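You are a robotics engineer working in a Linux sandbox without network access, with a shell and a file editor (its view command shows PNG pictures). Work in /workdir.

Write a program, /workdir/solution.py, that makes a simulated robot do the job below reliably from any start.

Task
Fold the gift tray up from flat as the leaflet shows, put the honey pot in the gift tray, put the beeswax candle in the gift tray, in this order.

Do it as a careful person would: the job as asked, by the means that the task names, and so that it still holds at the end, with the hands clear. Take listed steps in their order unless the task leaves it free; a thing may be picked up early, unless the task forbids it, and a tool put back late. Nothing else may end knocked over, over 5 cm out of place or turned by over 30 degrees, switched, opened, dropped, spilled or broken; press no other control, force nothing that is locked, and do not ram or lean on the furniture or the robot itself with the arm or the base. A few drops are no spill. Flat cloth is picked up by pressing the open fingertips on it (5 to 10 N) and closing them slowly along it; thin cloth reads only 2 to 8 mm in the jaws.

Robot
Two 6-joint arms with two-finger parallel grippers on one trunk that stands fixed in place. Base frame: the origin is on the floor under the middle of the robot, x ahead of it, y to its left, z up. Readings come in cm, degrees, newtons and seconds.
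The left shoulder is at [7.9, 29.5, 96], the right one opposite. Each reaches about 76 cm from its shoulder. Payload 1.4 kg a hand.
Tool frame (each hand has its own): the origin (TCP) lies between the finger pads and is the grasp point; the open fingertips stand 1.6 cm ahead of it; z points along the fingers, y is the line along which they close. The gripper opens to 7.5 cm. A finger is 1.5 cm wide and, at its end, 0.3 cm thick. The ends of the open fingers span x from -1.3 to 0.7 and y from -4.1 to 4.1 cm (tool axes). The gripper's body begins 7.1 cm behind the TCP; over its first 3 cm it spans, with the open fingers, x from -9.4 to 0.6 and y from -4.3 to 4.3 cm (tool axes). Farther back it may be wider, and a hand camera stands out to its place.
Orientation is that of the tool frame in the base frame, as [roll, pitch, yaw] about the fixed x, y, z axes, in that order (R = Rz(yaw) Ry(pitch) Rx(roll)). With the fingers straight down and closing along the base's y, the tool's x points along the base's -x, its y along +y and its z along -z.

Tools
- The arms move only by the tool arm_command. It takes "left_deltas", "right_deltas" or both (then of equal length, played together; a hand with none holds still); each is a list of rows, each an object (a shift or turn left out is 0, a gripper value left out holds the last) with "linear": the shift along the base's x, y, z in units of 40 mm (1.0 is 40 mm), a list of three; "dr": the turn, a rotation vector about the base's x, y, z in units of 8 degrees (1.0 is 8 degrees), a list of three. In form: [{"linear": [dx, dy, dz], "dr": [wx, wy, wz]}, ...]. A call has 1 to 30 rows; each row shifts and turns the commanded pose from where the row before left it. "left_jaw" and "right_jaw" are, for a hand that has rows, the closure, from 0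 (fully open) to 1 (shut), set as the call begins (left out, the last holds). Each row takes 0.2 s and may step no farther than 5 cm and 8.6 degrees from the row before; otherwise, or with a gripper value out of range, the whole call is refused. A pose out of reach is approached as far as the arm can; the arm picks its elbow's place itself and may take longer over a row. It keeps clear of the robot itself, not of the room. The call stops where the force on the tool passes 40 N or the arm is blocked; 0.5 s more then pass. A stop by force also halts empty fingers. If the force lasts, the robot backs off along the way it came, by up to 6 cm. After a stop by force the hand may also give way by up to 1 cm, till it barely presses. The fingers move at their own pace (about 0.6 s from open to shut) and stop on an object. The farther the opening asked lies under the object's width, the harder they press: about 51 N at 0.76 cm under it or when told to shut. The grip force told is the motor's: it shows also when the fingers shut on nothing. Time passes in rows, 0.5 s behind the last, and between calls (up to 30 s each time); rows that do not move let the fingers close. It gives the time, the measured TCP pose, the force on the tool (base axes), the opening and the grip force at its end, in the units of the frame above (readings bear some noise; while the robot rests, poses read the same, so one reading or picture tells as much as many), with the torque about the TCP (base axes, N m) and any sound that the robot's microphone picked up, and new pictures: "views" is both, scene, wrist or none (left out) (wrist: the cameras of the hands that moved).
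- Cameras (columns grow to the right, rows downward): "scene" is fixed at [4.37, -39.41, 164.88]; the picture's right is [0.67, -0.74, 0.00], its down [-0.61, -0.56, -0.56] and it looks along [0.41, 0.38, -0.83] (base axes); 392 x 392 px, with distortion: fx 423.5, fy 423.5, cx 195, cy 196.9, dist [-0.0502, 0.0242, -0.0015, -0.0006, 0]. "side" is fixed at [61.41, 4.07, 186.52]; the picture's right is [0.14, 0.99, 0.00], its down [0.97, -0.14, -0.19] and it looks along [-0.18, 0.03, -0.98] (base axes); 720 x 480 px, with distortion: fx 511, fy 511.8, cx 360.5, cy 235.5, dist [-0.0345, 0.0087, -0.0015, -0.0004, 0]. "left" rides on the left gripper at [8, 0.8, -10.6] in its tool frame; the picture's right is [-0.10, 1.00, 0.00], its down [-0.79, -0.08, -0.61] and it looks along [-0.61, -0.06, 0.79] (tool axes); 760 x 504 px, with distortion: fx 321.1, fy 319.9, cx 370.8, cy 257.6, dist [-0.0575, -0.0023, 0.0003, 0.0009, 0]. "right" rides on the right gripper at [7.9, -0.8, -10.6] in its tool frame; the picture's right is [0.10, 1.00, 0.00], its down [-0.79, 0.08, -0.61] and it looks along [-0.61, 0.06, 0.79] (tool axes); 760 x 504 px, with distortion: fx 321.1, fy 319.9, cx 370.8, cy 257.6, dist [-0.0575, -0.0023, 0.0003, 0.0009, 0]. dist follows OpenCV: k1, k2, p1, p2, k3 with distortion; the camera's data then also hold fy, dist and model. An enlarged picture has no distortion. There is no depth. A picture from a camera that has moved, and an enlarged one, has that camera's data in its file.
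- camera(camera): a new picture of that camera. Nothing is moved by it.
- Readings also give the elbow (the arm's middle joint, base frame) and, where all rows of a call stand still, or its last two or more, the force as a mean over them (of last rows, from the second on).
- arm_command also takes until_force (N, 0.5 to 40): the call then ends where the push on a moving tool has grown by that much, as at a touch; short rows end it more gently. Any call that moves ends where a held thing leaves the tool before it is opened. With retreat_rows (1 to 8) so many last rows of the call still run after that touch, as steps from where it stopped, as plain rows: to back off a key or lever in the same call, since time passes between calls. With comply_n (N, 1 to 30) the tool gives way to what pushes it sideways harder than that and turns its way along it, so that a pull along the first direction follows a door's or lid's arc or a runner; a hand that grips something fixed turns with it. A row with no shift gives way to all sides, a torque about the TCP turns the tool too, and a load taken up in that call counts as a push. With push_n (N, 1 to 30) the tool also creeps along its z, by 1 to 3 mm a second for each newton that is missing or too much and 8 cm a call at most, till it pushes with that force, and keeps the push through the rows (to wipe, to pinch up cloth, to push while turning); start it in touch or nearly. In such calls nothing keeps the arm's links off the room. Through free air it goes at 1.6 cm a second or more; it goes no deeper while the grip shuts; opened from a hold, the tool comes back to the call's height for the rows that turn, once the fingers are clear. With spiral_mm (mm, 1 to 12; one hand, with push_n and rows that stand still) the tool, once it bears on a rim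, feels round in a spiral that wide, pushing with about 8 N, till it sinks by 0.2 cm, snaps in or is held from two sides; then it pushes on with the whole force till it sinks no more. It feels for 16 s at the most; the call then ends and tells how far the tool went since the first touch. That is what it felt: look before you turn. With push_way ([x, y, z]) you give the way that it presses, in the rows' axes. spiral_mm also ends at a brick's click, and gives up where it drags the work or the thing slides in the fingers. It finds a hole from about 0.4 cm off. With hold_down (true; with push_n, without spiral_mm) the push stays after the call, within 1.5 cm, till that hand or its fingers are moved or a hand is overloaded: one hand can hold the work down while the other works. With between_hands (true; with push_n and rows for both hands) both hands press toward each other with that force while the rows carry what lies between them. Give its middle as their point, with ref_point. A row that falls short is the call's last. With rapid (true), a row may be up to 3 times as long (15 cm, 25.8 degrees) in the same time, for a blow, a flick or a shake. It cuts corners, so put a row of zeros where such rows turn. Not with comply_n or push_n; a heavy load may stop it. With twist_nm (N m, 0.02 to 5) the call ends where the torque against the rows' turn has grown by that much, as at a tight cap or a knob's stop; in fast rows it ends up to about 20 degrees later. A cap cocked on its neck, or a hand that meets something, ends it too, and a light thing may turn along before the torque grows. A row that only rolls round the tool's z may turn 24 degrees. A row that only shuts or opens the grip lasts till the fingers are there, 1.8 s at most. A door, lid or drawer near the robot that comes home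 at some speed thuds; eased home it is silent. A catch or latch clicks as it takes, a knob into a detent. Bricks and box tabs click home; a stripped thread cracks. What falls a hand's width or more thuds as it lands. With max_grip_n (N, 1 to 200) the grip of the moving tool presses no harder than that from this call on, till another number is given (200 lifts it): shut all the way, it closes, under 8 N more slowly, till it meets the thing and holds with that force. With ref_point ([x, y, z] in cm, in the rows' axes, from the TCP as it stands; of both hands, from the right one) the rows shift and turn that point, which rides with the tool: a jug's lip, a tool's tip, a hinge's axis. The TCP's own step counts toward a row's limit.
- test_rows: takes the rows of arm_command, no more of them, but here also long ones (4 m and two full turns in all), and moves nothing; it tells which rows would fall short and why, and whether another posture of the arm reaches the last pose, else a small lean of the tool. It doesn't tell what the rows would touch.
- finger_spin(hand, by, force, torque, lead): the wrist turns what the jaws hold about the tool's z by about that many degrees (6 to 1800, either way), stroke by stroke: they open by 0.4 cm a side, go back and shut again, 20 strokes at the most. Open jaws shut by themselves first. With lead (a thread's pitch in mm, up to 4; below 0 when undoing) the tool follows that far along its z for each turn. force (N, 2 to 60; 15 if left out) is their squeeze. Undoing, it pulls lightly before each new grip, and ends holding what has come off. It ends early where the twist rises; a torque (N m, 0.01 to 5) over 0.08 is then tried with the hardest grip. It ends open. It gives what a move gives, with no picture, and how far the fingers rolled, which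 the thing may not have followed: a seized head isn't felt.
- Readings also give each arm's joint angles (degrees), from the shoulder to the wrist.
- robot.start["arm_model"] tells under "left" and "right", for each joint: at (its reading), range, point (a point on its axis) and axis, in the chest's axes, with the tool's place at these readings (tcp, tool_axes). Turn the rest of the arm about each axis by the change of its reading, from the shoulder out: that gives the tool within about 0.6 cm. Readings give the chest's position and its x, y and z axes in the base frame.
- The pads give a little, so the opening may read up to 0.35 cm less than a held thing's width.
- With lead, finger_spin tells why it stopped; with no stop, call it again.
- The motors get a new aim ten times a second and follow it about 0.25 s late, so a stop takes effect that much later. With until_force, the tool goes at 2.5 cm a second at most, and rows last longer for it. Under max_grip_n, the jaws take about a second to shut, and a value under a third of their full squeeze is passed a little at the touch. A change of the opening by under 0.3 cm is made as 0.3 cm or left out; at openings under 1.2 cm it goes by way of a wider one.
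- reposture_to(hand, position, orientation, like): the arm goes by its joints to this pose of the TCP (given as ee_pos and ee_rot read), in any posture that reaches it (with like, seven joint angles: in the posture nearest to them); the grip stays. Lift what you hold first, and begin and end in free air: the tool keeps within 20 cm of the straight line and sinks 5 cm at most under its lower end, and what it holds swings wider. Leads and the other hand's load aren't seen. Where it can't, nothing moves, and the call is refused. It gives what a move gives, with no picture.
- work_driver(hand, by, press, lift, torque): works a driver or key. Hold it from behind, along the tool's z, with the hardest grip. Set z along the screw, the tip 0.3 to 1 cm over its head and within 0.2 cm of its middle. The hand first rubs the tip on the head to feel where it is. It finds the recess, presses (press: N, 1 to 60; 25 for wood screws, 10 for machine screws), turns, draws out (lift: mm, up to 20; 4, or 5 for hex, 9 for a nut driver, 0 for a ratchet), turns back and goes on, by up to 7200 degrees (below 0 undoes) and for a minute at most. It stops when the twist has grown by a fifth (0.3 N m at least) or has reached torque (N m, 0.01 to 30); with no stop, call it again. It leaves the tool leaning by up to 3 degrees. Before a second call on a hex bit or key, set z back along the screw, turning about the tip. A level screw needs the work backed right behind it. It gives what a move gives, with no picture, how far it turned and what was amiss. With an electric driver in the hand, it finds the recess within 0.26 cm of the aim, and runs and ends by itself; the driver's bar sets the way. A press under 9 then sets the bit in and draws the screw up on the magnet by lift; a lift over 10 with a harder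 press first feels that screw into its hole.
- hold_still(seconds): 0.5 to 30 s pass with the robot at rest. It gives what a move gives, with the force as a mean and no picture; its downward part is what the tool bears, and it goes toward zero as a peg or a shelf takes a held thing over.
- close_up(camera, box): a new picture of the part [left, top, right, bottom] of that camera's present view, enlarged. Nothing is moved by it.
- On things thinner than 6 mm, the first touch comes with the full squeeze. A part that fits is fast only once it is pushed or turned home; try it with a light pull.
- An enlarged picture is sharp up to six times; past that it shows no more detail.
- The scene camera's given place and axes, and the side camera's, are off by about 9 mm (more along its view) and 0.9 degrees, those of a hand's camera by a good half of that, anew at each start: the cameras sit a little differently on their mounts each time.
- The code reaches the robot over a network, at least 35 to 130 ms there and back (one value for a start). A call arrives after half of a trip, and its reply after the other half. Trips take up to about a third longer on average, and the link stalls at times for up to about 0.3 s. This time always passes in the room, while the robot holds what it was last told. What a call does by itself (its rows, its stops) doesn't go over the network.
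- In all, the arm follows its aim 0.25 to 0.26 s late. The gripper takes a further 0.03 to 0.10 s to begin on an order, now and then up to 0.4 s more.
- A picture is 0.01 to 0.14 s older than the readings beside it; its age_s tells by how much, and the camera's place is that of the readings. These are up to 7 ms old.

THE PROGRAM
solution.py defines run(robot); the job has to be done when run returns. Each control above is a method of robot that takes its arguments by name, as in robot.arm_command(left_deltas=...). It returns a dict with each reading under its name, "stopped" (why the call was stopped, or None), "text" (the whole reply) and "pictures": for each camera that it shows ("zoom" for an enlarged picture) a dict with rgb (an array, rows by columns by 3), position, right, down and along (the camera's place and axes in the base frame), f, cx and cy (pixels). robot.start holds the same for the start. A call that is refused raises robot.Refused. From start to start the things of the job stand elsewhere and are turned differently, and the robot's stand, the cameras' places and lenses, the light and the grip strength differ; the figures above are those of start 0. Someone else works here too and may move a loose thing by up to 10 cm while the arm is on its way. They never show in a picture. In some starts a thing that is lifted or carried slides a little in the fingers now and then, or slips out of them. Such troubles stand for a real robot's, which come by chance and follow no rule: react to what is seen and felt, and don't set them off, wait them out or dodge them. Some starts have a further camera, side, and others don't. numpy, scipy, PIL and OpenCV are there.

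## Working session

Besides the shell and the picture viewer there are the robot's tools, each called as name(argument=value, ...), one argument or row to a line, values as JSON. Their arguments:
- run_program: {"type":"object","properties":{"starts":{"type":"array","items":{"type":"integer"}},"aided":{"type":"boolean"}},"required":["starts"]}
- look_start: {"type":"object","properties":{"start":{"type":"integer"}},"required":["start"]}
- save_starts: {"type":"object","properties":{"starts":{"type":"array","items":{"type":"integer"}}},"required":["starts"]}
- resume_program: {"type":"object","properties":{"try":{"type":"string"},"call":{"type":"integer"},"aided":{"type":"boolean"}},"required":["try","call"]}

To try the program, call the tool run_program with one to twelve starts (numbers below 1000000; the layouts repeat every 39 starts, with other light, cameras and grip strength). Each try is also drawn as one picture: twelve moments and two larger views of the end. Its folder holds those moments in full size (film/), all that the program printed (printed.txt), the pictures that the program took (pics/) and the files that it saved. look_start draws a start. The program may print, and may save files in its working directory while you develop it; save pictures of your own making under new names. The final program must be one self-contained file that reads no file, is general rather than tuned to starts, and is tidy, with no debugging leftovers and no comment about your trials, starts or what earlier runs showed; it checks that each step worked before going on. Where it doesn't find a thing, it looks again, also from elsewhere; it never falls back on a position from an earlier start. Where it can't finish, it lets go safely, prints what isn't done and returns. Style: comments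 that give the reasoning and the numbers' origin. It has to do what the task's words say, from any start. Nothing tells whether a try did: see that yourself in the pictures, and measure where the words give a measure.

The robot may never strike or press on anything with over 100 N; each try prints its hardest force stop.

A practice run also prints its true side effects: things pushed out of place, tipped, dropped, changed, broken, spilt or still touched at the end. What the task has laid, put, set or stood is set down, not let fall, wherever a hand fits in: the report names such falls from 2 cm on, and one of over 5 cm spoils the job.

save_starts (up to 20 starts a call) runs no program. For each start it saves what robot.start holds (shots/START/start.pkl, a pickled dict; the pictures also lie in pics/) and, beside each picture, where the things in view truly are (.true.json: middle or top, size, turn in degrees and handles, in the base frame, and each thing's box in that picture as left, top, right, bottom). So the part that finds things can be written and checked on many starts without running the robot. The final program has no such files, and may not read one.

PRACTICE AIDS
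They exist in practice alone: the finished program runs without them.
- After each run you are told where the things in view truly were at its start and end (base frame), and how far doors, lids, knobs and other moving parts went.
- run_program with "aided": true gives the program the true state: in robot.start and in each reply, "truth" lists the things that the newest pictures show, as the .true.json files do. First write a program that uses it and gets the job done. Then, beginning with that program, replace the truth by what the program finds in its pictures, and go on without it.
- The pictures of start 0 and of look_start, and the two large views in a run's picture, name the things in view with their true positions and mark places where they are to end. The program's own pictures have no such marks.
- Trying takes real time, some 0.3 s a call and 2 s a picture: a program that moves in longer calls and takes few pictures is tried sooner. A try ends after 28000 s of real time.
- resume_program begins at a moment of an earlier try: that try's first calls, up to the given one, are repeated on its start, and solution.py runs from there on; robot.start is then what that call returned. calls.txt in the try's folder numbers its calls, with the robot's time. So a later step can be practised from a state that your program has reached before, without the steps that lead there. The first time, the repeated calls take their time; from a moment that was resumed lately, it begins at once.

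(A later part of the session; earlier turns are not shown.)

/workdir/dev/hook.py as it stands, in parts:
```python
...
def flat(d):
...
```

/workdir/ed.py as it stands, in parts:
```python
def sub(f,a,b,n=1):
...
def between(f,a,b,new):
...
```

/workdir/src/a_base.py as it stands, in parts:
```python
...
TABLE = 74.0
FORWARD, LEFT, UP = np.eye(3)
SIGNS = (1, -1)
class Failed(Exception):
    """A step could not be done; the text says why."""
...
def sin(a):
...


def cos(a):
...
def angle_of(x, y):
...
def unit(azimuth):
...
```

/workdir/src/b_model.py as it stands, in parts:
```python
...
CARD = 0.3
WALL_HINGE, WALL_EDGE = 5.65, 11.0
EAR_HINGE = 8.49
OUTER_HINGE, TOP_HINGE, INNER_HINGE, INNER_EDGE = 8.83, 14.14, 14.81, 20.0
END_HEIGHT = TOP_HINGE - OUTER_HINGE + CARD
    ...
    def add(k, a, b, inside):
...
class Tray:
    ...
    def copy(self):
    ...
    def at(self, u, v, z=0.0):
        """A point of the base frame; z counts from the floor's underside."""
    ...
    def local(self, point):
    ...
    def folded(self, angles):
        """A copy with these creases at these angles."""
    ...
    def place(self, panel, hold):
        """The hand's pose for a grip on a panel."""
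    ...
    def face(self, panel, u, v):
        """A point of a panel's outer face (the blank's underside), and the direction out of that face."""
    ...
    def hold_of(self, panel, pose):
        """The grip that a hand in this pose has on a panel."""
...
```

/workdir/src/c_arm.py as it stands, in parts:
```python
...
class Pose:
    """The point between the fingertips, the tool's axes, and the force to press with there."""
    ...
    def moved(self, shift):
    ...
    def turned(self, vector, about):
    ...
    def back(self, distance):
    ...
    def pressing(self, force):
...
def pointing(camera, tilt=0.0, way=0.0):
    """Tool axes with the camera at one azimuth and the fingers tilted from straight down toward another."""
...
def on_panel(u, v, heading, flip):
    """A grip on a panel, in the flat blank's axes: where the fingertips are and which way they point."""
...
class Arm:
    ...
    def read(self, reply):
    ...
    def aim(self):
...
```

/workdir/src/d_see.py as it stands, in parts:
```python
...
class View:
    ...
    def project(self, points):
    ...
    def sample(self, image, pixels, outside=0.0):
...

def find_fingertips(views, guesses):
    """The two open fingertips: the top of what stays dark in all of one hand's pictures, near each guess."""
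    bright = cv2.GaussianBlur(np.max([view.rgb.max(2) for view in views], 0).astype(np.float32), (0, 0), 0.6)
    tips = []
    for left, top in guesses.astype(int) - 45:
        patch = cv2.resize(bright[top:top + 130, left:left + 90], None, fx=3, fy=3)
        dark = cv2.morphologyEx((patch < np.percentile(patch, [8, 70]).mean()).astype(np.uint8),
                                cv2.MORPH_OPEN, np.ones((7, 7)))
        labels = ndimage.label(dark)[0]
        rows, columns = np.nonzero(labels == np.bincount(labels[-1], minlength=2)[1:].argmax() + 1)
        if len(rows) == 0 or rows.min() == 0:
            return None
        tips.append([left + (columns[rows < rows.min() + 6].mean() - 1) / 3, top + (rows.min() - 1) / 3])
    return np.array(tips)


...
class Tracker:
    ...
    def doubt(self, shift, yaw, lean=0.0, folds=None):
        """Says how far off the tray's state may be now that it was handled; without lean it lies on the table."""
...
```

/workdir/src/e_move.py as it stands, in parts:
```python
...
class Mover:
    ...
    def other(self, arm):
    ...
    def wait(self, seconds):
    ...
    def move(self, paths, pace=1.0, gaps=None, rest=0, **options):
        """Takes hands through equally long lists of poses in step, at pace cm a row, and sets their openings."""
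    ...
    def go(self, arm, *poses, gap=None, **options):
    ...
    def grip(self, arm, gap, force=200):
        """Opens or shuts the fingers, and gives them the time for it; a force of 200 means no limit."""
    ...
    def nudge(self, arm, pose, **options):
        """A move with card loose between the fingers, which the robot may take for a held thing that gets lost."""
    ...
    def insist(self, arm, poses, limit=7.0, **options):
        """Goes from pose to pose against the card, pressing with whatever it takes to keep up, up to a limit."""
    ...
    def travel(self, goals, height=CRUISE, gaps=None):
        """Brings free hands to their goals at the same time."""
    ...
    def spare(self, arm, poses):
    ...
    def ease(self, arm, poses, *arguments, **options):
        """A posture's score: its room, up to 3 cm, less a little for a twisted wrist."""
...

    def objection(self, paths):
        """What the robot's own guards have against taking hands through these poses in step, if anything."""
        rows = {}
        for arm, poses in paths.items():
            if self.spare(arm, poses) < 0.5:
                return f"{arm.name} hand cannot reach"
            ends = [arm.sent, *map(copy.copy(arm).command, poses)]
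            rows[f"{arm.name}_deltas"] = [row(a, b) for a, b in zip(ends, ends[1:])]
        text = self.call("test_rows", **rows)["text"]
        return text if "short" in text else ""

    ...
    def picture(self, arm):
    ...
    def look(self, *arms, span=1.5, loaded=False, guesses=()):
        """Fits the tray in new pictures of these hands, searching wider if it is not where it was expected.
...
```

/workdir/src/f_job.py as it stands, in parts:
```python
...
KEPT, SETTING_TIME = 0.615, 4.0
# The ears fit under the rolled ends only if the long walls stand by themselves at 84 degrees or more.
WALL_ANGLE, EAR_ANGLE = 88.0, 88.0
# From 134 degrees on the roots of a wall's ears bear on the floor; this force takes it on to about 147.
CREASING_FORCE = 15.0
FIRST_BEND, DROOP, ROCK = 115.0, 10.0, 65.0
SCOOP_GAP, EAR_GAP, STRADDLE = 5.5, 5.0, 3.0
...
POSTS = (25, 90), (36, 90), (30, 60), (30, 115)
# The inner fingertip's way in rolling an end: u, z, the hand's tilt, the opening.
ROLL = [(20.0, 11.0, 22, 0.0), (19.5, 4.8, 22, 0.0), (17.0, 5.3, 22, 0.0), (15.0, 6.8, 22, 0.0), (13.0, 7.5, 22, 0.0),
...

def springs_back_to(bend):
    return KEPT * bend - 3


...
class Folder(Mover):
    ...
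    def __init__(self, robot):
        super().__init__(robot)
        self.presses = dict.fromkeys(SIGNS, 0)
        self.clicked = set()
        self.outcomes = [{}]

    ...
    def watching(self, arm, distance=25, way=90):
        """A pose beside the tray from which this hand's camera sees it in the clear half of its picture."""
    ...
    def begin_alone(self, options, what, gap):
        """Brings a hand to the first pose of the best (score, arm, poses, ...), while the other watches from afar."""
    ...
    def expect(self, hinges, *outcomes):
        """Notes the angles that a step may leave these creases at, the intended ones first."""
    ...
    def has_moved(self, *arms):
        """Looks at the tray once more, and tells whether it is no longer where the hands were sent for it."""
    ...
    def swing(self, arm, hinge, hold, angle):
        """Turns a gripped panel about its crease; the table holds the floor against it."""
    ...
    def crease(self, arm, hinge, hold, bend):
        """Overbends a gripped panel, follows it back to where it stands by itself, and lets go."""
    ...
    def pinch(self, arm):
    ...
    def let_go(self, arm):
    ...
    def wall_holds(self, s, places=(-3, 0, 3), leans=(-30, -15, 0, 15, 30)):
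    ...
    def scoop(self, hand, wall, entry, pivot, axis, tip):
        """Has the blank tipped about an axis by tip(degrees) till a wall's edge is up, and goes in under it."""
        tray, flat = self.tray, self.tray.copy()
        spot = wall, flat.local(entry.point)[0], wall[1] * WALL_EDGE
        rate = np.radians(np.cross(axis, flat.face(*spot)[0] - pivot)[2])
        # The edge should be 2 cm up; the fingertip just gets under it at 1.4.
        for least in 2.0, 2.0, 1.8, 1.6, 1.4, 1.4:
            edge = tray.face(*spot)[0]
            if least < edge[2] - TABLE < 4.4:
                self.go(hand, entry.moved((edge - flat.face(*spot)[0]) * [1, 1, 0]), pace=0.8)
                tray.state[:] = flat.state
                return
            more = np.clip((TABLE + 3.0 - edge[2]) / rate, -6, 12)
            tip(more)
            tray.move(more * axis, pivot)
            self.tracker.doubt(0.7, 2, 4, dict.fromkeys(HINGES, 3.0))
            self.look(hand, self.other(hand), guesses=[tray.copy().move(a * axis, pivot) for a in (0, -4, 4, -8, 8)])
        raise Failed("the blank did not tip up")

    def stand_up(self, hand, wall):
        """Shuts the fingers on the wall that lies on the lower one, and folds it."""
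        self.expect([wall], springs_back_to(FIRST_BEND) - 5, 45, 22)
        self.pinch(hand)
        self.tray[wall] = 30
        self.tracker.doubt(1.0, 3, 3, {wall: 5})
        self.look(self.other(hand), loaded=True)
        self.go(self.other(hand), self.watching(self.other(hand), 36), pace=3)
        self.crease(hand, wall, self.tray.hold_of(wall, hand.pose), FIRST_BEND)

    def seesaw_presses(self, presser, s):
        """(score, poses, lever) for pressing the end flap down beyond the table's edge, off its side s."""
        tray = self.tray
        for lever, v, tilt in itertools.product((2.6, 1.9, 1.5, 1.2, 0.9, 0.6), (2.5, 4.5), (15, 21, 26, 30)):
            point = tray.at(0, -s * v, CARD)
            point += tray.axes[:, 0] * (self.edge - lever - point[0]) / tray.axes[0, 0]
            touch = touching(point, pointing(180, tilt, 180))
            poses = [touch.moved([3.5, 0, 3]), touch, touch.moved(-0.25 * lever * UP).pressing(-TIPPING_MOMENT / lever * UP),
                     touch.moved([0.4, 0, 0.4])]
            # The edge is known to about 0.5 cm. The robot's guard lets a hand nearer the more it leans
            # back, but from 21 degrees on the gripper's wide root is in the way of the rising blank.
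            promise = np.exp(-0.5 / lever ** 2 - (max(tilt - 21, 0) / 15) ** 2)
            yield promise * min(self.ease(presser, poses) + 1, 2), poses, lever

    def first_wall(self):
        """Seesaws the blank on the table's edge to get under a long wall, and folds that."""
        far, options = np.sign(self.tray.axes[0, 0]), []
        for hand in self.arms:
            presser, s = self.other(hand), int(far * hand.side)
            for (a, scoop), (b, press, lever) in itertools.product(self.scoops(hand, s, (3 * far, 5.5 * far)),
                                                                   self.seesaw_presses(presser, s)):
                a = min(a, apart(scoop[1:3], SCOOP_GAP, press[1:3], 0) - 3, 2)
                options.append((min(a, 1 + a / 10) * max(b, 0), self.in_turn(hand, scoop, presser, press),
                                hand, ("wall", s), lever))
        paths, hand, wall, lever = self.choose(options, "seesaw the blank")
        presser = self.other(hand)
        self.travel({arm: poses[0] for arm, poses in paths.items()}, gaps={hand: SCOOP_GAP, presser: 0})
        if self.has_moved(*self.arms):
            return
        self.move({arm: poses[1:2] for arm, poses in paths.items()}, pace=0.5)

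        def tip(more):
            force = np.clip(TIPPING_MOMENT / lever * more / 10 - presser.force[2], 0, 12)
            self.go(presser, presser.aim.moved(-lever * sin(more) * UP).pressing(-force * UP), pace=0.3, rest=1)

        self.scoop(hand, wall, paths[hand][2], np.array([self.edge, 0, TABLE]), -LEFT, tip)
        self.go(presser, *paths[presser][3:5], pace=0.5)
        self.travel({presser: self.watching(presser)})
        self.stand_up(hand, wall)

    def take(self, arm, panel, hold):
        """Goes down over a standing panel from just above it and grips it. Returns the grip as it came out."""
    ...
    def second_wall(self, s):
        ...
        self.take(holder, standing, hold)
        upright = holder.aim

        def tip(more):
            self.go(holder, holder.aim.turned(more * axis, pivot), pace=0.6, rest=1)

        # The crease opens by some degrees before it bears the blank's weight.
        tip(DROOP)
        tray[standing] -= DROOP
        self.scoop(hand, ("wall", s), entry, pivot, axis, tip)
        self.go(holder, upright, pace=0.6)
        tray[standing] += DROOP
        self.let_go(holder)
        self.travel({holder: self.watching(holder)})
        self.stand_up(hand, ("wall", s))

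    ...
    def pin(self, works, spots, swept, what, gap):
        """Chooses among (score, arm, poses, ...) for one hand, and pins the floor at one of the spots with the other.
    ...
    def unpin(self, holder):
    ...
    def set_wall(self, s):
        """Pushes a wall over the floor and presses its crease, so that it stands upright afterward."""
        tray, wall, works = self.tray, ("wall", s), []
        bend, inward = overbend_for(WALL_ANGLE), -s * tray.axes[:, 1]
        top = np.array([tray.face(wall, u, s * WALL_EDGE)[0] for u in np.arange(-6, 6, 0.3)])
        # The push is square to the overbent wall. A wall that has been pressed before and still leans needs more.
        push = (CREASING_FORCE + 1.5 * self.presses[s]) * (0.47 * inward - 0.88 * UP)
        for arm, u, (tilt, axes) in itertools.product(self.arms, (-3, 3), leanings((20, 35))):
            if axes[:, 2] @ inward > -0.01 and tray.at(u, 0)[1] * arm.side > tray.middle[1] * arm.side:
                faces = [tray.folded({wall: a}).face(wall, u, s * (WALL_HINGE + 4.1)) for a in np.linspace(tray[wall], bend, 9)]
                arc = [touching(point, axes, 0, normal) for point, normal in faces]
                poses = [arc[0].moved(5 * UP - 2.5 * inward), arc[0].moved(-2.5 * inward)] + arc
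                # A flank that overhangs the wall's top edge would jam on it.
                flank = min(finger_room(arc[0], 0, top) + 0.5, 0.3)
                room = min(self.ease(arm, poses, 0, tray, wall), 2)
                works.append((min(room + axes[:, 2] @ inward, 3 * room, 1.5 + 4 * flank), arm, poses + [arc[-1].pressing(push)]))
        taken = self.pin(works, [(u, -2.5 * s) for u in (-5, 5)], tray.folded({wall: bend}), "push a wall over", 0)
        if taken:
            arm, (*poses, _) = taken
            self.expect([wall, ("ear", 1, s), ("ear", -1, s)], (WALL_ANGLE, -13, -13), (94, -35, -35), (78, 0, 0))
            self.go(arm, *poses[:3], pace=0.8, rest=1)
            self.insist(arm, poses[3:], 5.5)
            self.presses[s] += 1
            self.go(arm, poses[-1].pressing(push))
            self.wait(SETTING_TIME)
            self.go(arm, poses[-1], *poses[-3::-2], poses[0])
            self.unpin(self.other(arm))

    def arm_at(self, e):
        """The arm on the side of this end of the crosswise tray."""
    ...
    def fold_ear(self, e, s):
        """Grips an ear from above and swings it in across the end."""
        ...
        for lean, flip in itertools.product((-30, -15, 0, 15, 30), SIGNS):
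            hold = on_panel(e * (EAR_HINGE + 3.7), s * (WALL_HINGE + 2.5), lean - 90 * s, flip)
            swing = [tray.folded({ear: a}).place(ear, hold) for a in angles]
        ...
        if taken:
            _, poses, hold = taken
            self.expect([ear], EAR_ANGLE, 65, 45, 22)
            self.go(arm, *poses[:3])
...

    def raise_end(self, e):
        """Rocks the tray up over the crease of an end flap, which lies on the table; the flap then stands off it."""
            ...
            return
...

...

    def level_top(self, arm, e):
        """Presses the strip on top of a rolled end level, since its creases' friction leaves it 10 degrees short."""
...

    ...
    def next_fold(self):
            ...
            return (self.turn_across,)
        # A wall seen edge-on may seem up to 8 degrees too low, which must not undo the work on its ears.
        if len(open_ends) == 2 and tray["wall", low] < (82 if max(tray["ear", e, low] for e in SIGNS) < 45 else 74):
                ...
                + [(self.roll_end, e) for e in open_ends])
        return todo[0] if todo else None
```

View /workdir/v.png

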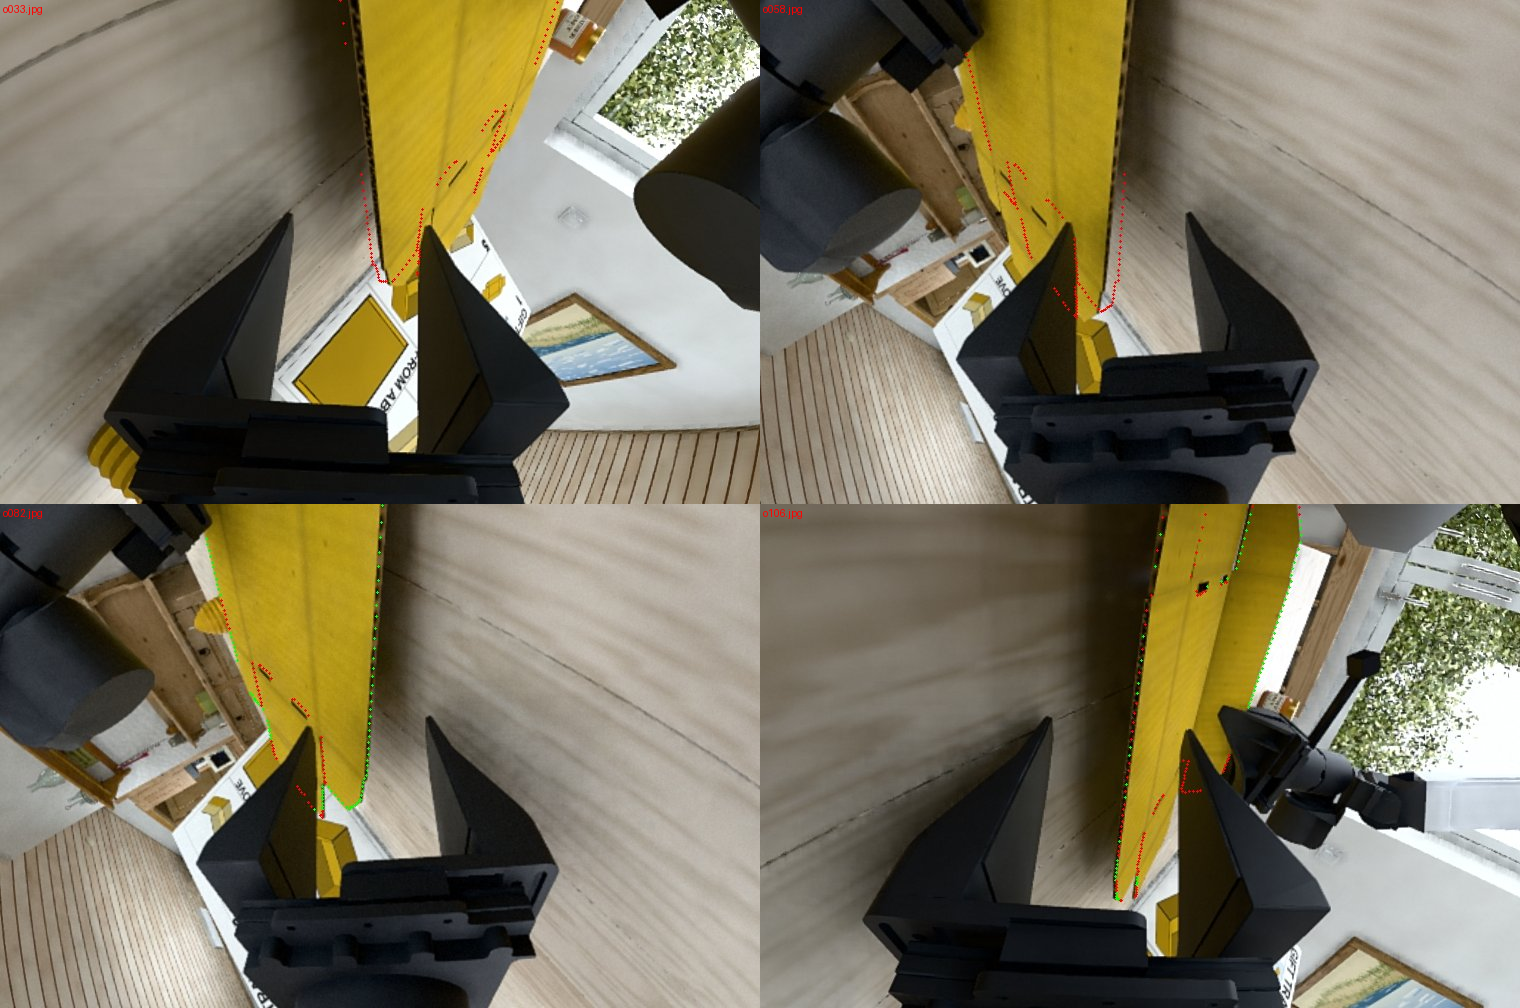

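```bash
cd /workdir && cp -r src src_v3 && cat > /tmp/e.py <<'E'
exec(open('/workdir/ed.py').read())
F='src/f_job.py'
sub(F,'''# The ears fit under the rolled ends only if the long walls stand by themselves at 84 degrees or more.
WALL_ANGLE, EAR_ANGLE = 88.0, 88.0
# From 134 degrees on the roots of a wall's ears bear on the floor; this force takes it on to about 147.
CREASING_FORCE = 15.0
''','''# A wall that leans out lifts its ears, and under 84 degrees they keep the rolled end's tabs out of their
# slots. An ear that sticks out is caught by the rising end flap and levers its wall outward.
WALL_ANGLE, EAR_ANGLE = 89.0, 93.0
# From 134 degrees on the roots of a wall's ears bear on the floor; this force takes it on to about 150.
CREASING_FORCE = 19.0
# With its ears folded in, a wall goes no farther than this before their tips meet the floor.
WALL_STOP = 94.0
''')
sub(F,'''        self.clicked = set()
''','''        self.clicked, self.straightened = set(), set()
''')
between(F,'''        spot = wall, flat.local(entry.point)[0], wall[1] * WALL_EDGE''','''    def seesaw_presses''','''        spot = wall, flat.local(entry.point)[0], wall[1] * WALL_EDGE
        rate = np.radians(np.cross(axis, flat.face(*spot)[0] - pivot)[2])
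        tipped, edge = [flat.copy().move(a * axis, pivot) for a in np.arange(-1, 7, 0.1) / rate], flat.face(*spot)[0]
        # The edge should be 2 cm up; the fingertip just gets under it at 1.4.
        for least in 2.0, 1.8, 1.6, 1.4, 1.4:
            tip(np.clip((TABLE + 3.0 - edge[2]) / rate, -6, 12))
            view = self.picture(hand)[0]
            contrast, best = max((edge_contrast(view, state, *spot), k) for k, state in enumerate(tipped))
            if contrast < 1:
                raise Failed("the wall's edge was not seen")
            edge = tipped[best].face(*spot)[0]
            if least < edge[2] - TABLE < 4.4:
                return self.go(hand, entry.moved((edge - flat.face(*spot)[0]) * [1, 1, 0]), pace=0.8)
        raise Failed("the blank did not tip up")

    def stand_up(self, hand, s):
        """Shuts the fingers on the wall that lies on the lower one, and folds it."""
        tray, wall = self.tray, ("wall", s)
        self.expect([wall], springs_back_to(FIRST_BEND) - 5, 45, 22)
        self.pinch(hand)
        # The closing finger lifts this side of the blank and pushes it away a little.
        tray.move(7 * s * tray.axes[:, 0], tray.at(0, -s * WALL_HINGE), -0.9 * s * tray.axes[:, 1])
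        tray[wall] = 27
        self.tracker.doubt(1.0, 3, 3, {wall: 5})
        self.look(self.other(hand), loaded=True)
        self.go(self.other(hand), self.watching(self.other(hand), 36), pace=3)
        self.crease(hand, wall, tray.hold_of(wall, hand.pose), FIRST_BEND)

''')
sub(F,'''        tray, flat = self.tray, self.tray.copy()
        spot =''','''        flat = self.tray
        spot =''')
sub(F,"self.stand_up(hand, wall)","self.stand_up(hand, wall[1])")
sub(F,'''self.stand_up(hand, ("wall", s))''','self.stand_up(hand, s)')
sub(F,'''        tray[standing] -= DROOP
''','')
sub(F,'''        tray[standing] += DROOP
''','')
sub(F,"(WALL_ANGLE, -13, -13), (94, -35, -35), (78, 0, 0))","(WALL_ANGLE, -23, -23), (94, -42, -42), (82, -5, -5))")
sub(F,"hold = on_panel(e * (EAR_HINGE + 3.7), s * (WALL_HINGE + 2.5), lean - 90 * s, flip)","hold = on_panel(e * (EAR_HINGE + 4.2), s * (WALL_HINGE + 2.4), lean - 90 * s, flip)")
sub(F,"self.expect([ear], EAR_ANGLE, 65, 45, 22)","self.expect([ear], 90, 65, 45, 22)")
between(F,'''    def raise_end(self, e):''','''    def level_top''','''    def straighten(self, s):
        """Bends a wall with folded ears in again, since its crease's friction keeps any lean that it is given."""
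        tray, wall, options = self.tray, ("wall", s), []
        self.straightened.add(s)
        for arm, hold in itertools.product(self.arms, self.wall_holds(s)):
            poses = [tray.place(wall, hold).back(4.5), tray.place(wall, hold), tray.folded({wall: WALL_STOP}).place(wall, hold)]
            options.append((self.ease(arm, poses, STRADDLE, tray, wall), arm, poses, hold))
        arm, _, hold = self.begin_alone(options, "straighten a wall", STRADDLE)
        if self.has_moved(*self.arms):
            return
        self.expect([wall], WALL_ANGLE)
        hold = self.take(arm, wall, hold)
        self.swing(arm, wall, hold, WALL_STOP + 4)
        self.swing(arm, wall, hold, WALL_ANGLE)
        self.let_go(arm)

    def raise_end(self, e):
        """Rocks the tray up over the crease of an end flap, which lies on the table; the flap then stands off it."""
        tray, flap, options = self.tray, ("outer", e), []
        pivot, axis = tray.at(e * OUTER_HINGE, 0), e * tray.axes[:, 1]
        for arm, s in itertools.product(self.arms, SIGNS):
            wall = ("wall", s)
            for hold in self.wall_holds(s, leans=(-35, -20, -8, 8, 20, 35)):
                pose, firm = tray.place(wall, hold), tray.folded({wall: WALL_STOP}).place(wall, hold)
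                poses = [pose.back(4.5), pose] + [firm.turned(a * axis, pivot) for a in np.linspace(0, ROCK, 5)]
                room = min(self.ease(arm, poses[:2], STRADDLE, tray, wall), self.ease(arm, poses))
                options.append((room * max(-poses[-1].axes[2, 2], 0.1), arm, poses, wall, hold))
        arm, _, wall, hold = self.begin_alone(options, "rock the tray", STRADDLE)
        if self.has_moved(*self.arms):
            return
        self.expect([flap], springs_back_to(ROCK) - 5, 20)
        hold = self.take(arm, wall, hold)
        # Held against its stop, the wall is not worked loose by the rocking.
        self.swing(arm, wall, hold, WALL_STOP)
        pivot, axis = tray.at(e * OUTER_HINGE, 0), e * tray.axes[:, 1]
        poses = [arm.aim.turned(a * axis, pivot) for a in np.linspace(0, ROCK, 7)]
        self.go(arm, *poses[1:], pace=0.9)
        self.wait(SETTING_TIME)
        self.go(arm, *poses[-2::-1], pace=0.9)
        self.swing(arm, wall, hold, WALL_ANGLE)
        self.let_go(arm)

    def way_round(self, e):
        """The inner fingertip's way in rolling this end, from the state that it is in."""
        if self.tray["top", e] + self.tray["inner", e] < 60:
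            return SWEEP + TUCK
        # An end that has sprung open again lies over its ears like a roof. The outer finger takes it up
        # by its corner; the inner one, 5.9 cm farther in and 3 cm higher, passes over the roof.
        way = [(OUTER_HINGE + END_HEIGHT * cos(a) - 6.0, END_HEIGHT * sin(a) + 2.8, 38, 6.5)
               for a in np.linspace(self.tray["outer", e], 85, 4)]
        (u, z, *hand) = way[0]
        return [(u + 2, 12, *hand), (u + 2, z, *hand), *way, *TUCK]

    def roll_end(self, e):
        """Sweeps an end flap up and over with one finger while the other backs it, and seats its tabs."""
        tray, arm, way, works = self.tray, self.arm_at(e), self.way_round(e), []
        inward = angle_of(*(-e * tray.axes[:2, 0]))
        for camera in (90, -90):
            poses = []
            for u, z, tilt, gap in way:
                axes = pointing(inward + camera, tilt, inward)
                closing = axes[:, 1] * np.sign(axes[:, 1] @ unit(inward))
                poses.append(Pose(tray.at(e * u, 0, z) - gap / 2 * closing, axes))
            works.append((min(self.ease(arm, [pose], gap) for pose, (*_, gap) in zip(poses, way)), arm, poses))
        spots = [(-e * u, v) for u in (4, 5, 6) for v in (-3, -1.5, 0, 1.5, 3)]
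        taken = self.pin(works, spots, tray, "roll an end", way[0][3])
        if taken:
            hinges, stood = [("outer", e), ("top", e), ("inner", e)], tray["outer", e] > 80
            self.expect(hinges, (52, 42, 68), (90, 70, 110), (52, 30, 5), (25, 42, 68))
            self.heard, self.straightened = "", set()
            for (*_, gap), pose in zip(way[1:], taken[1][1:]):
                self.insist(arm, [pose], 4.0, gap=gap, pace=0.6)
            self.seat_tabs(arm, e)
            self.unpin(self.other(arm))
            # An end that stood by itself even before has its tabs in, whether they were heard or not.
            if "click" in self.heard or stood:
                self.clicked.add(e)
                self.outcomes.insert(0, dict.fromkeys(hinges, 90))
                self.travel({self.other(arm): self.watching(self.other(arm))})
                self.level_top(arm, e)

    def seat_tabs(self, arm, e):
        """Pinches the rolled end shut and draws its inner wall down, which puts the tabs into their slots."""
        # The tabs scrape over the floor for their last 2 cm, and jam unless they are pushed from low down.
        for height in (0.9, 1.9, 1.4):
            pose = Pose(self.tray.at(e * EAR_HINGE, 0, height), arm.aim.axes)
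            self.nudge(arm, pose, gap=0 if height < 1 else None)
            self.grip(arm, 0)
            if abs(arm.gap - 3 * CARD) > 0.2:
                raise Failed("the end did not close round its ears")
            # Lightly shut fingers slip on the outer wall and take the inner one down with them.
            self.grip(arm, 0, 6)
            self.nudge(arm, pose.moved(-0.5 * UP).pressing(-11 * UP), rest=2)
            self.nudge(arm, arm.pose)
            if "click" in self.heard:
                break
            self.grip(arm, 1.4)
        self.grip(arm, STRADDLE)
        self.go(arm, pose.moved(7 * UP), pace=1.5)

''')
between(F,'''# The inner fingertip's way in rolling an end''','''

def springs_back_to''','''# The inner fingertip's way in rolling an end, as u, z, the hand's tilt and the opening: first it sweeps
# the flap up and over, then it tucks the inner wall down along the arc that this swings in.
SWEEP = [(20.0, 11.0, 22, 0.0), (19.5, 4.8, 22, 0.0), (17.0, 5.3, 22, 0.0), (15.0, 6.8, 22, 0.0), (13.0, 7.5, 22, 0.0),
         (10.5, 7.5, 22, 5.0), (9.0, 7.5, 22, 5.0), (6.6, 7.2, 22, 5.0)]
TUCK = [(4.7, 6.0, 22, 5.0), (4.7, 4.4, 12, 4.5), (5.2, 3.0, 4, 3.9), (5.6, 1.8, 0, 3.5), (6.1, 0.9, 0, 3.0),
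        (6.8, 0.8, 0, 2.2)]
''')
between(F,'''        # A wall seen edge-on may seem''','''        return todo[0]''','''        walls = [low, high] if len(open_ends) == 2 else []
        todo = ([(self.set_wall, s) for s in walls if tray["wall", s] < 84 and max(tray["ear", e, s] for e in SIGNS) < 45]
                + [(self.fold_ear, e, s) for e in open_ends for s in SIGNS if not 78 < tray["ear", e, s] < 105]
                + [(self.raise_end, e) for e in open_ends if tray["outer", e] < 27]
                + [(self.straighten, s) for s in walls if tray["wall", s] < 85 and s not in self.straightened]
                + [(self.roll_end, e) for e in open_ends])
''')
F='src/d_see.py'
sub(F,'''def find_fingertips(''','''def edge_contrast(view, tray, wall, u, v):
    """How clearly the yellow ends at 10 cm of a lying wall's edge, for a camera just above it: up to 2."""
    edge = np.array([tray.face(wall, np.clip(u, -5, 5) + d, v)[0] + CARD * UP for d in np.arange(-5, 5.1, 0.5)])
    offsets = np.multiply.outer([0.1, 0.2, 0.3], UP)[:, None]
    return np.mean(view.sample(view.vote, view.project(edge + offsets)) - view.sample(view.vote, view.project(edge - offsets)))


def find_fingertips(''')
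F='src/e_move.py'
sub(F,'''    def objection(self, paths):
        """What the robot's own guards have against taking hands through these poses in step, if anything."""''','''    def objection(self, paths, margin=0.0):
        """What the robot's own guards have against taking hands through these poses in step, if anything.

        Over the table the poses are tried nearer to the robot by a margin, which leaves room to correct them.
        """''')
sub(F,'''            if self.spare(arm, poses) < 0.5:
                return f"{arm.name} hand cannot reach"
''','''            poses = [Pose(p.point - margin * (p.point[0] > self.edge) * FORWARD, p.axes, p.force) for p in poses]
            if self.spare(arm, poses) < 0.5:
                return f"{arm.name} hand cannot reach"
''') if 0 else None
E
python3 /tmp/e.py; cat ed.py; grep -n "objection" src/*.py
```

```text
def sub(f,a,b,n=1):
    f='/workdir/'+f; s=open(f).read(); assert s.count(a)>=1,(f,a); assert n==0 or s.count(a)==1,(f,a,'many'); open(f,'w').write(s.replace(a,b))
def between(f,a,b,new):
    f='/workdir/'+f; s=open(f).read(); i=s.index(a); j=s.index(b,i) if b else len(s); open(f,'w').write(s[:i]+new+s[j:])
src/e_move.py:211:    def objection(self, paths, margin=0.0):
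src/e_move.py:235:                objection = self.objection({arm: routes[arm][:-1] + poses for arm, poses in paths.items()})
src/e_move.py:236:                if not objection:
src/e_move.py:239:                barred.update(marks[arm] for arm in paths if f"{arm.name} hand" in objection and "other arm" not in objection)
src/f_job.py:180:            if (min(self.room(arm, poses) for arm, poses in drags.items()) < 0.3 or self.objection(drags)
src/g_fill.py:121:                    if length(arm.pose.point - way[-1].point) > 6 and not self.objection({arm: way}):
```

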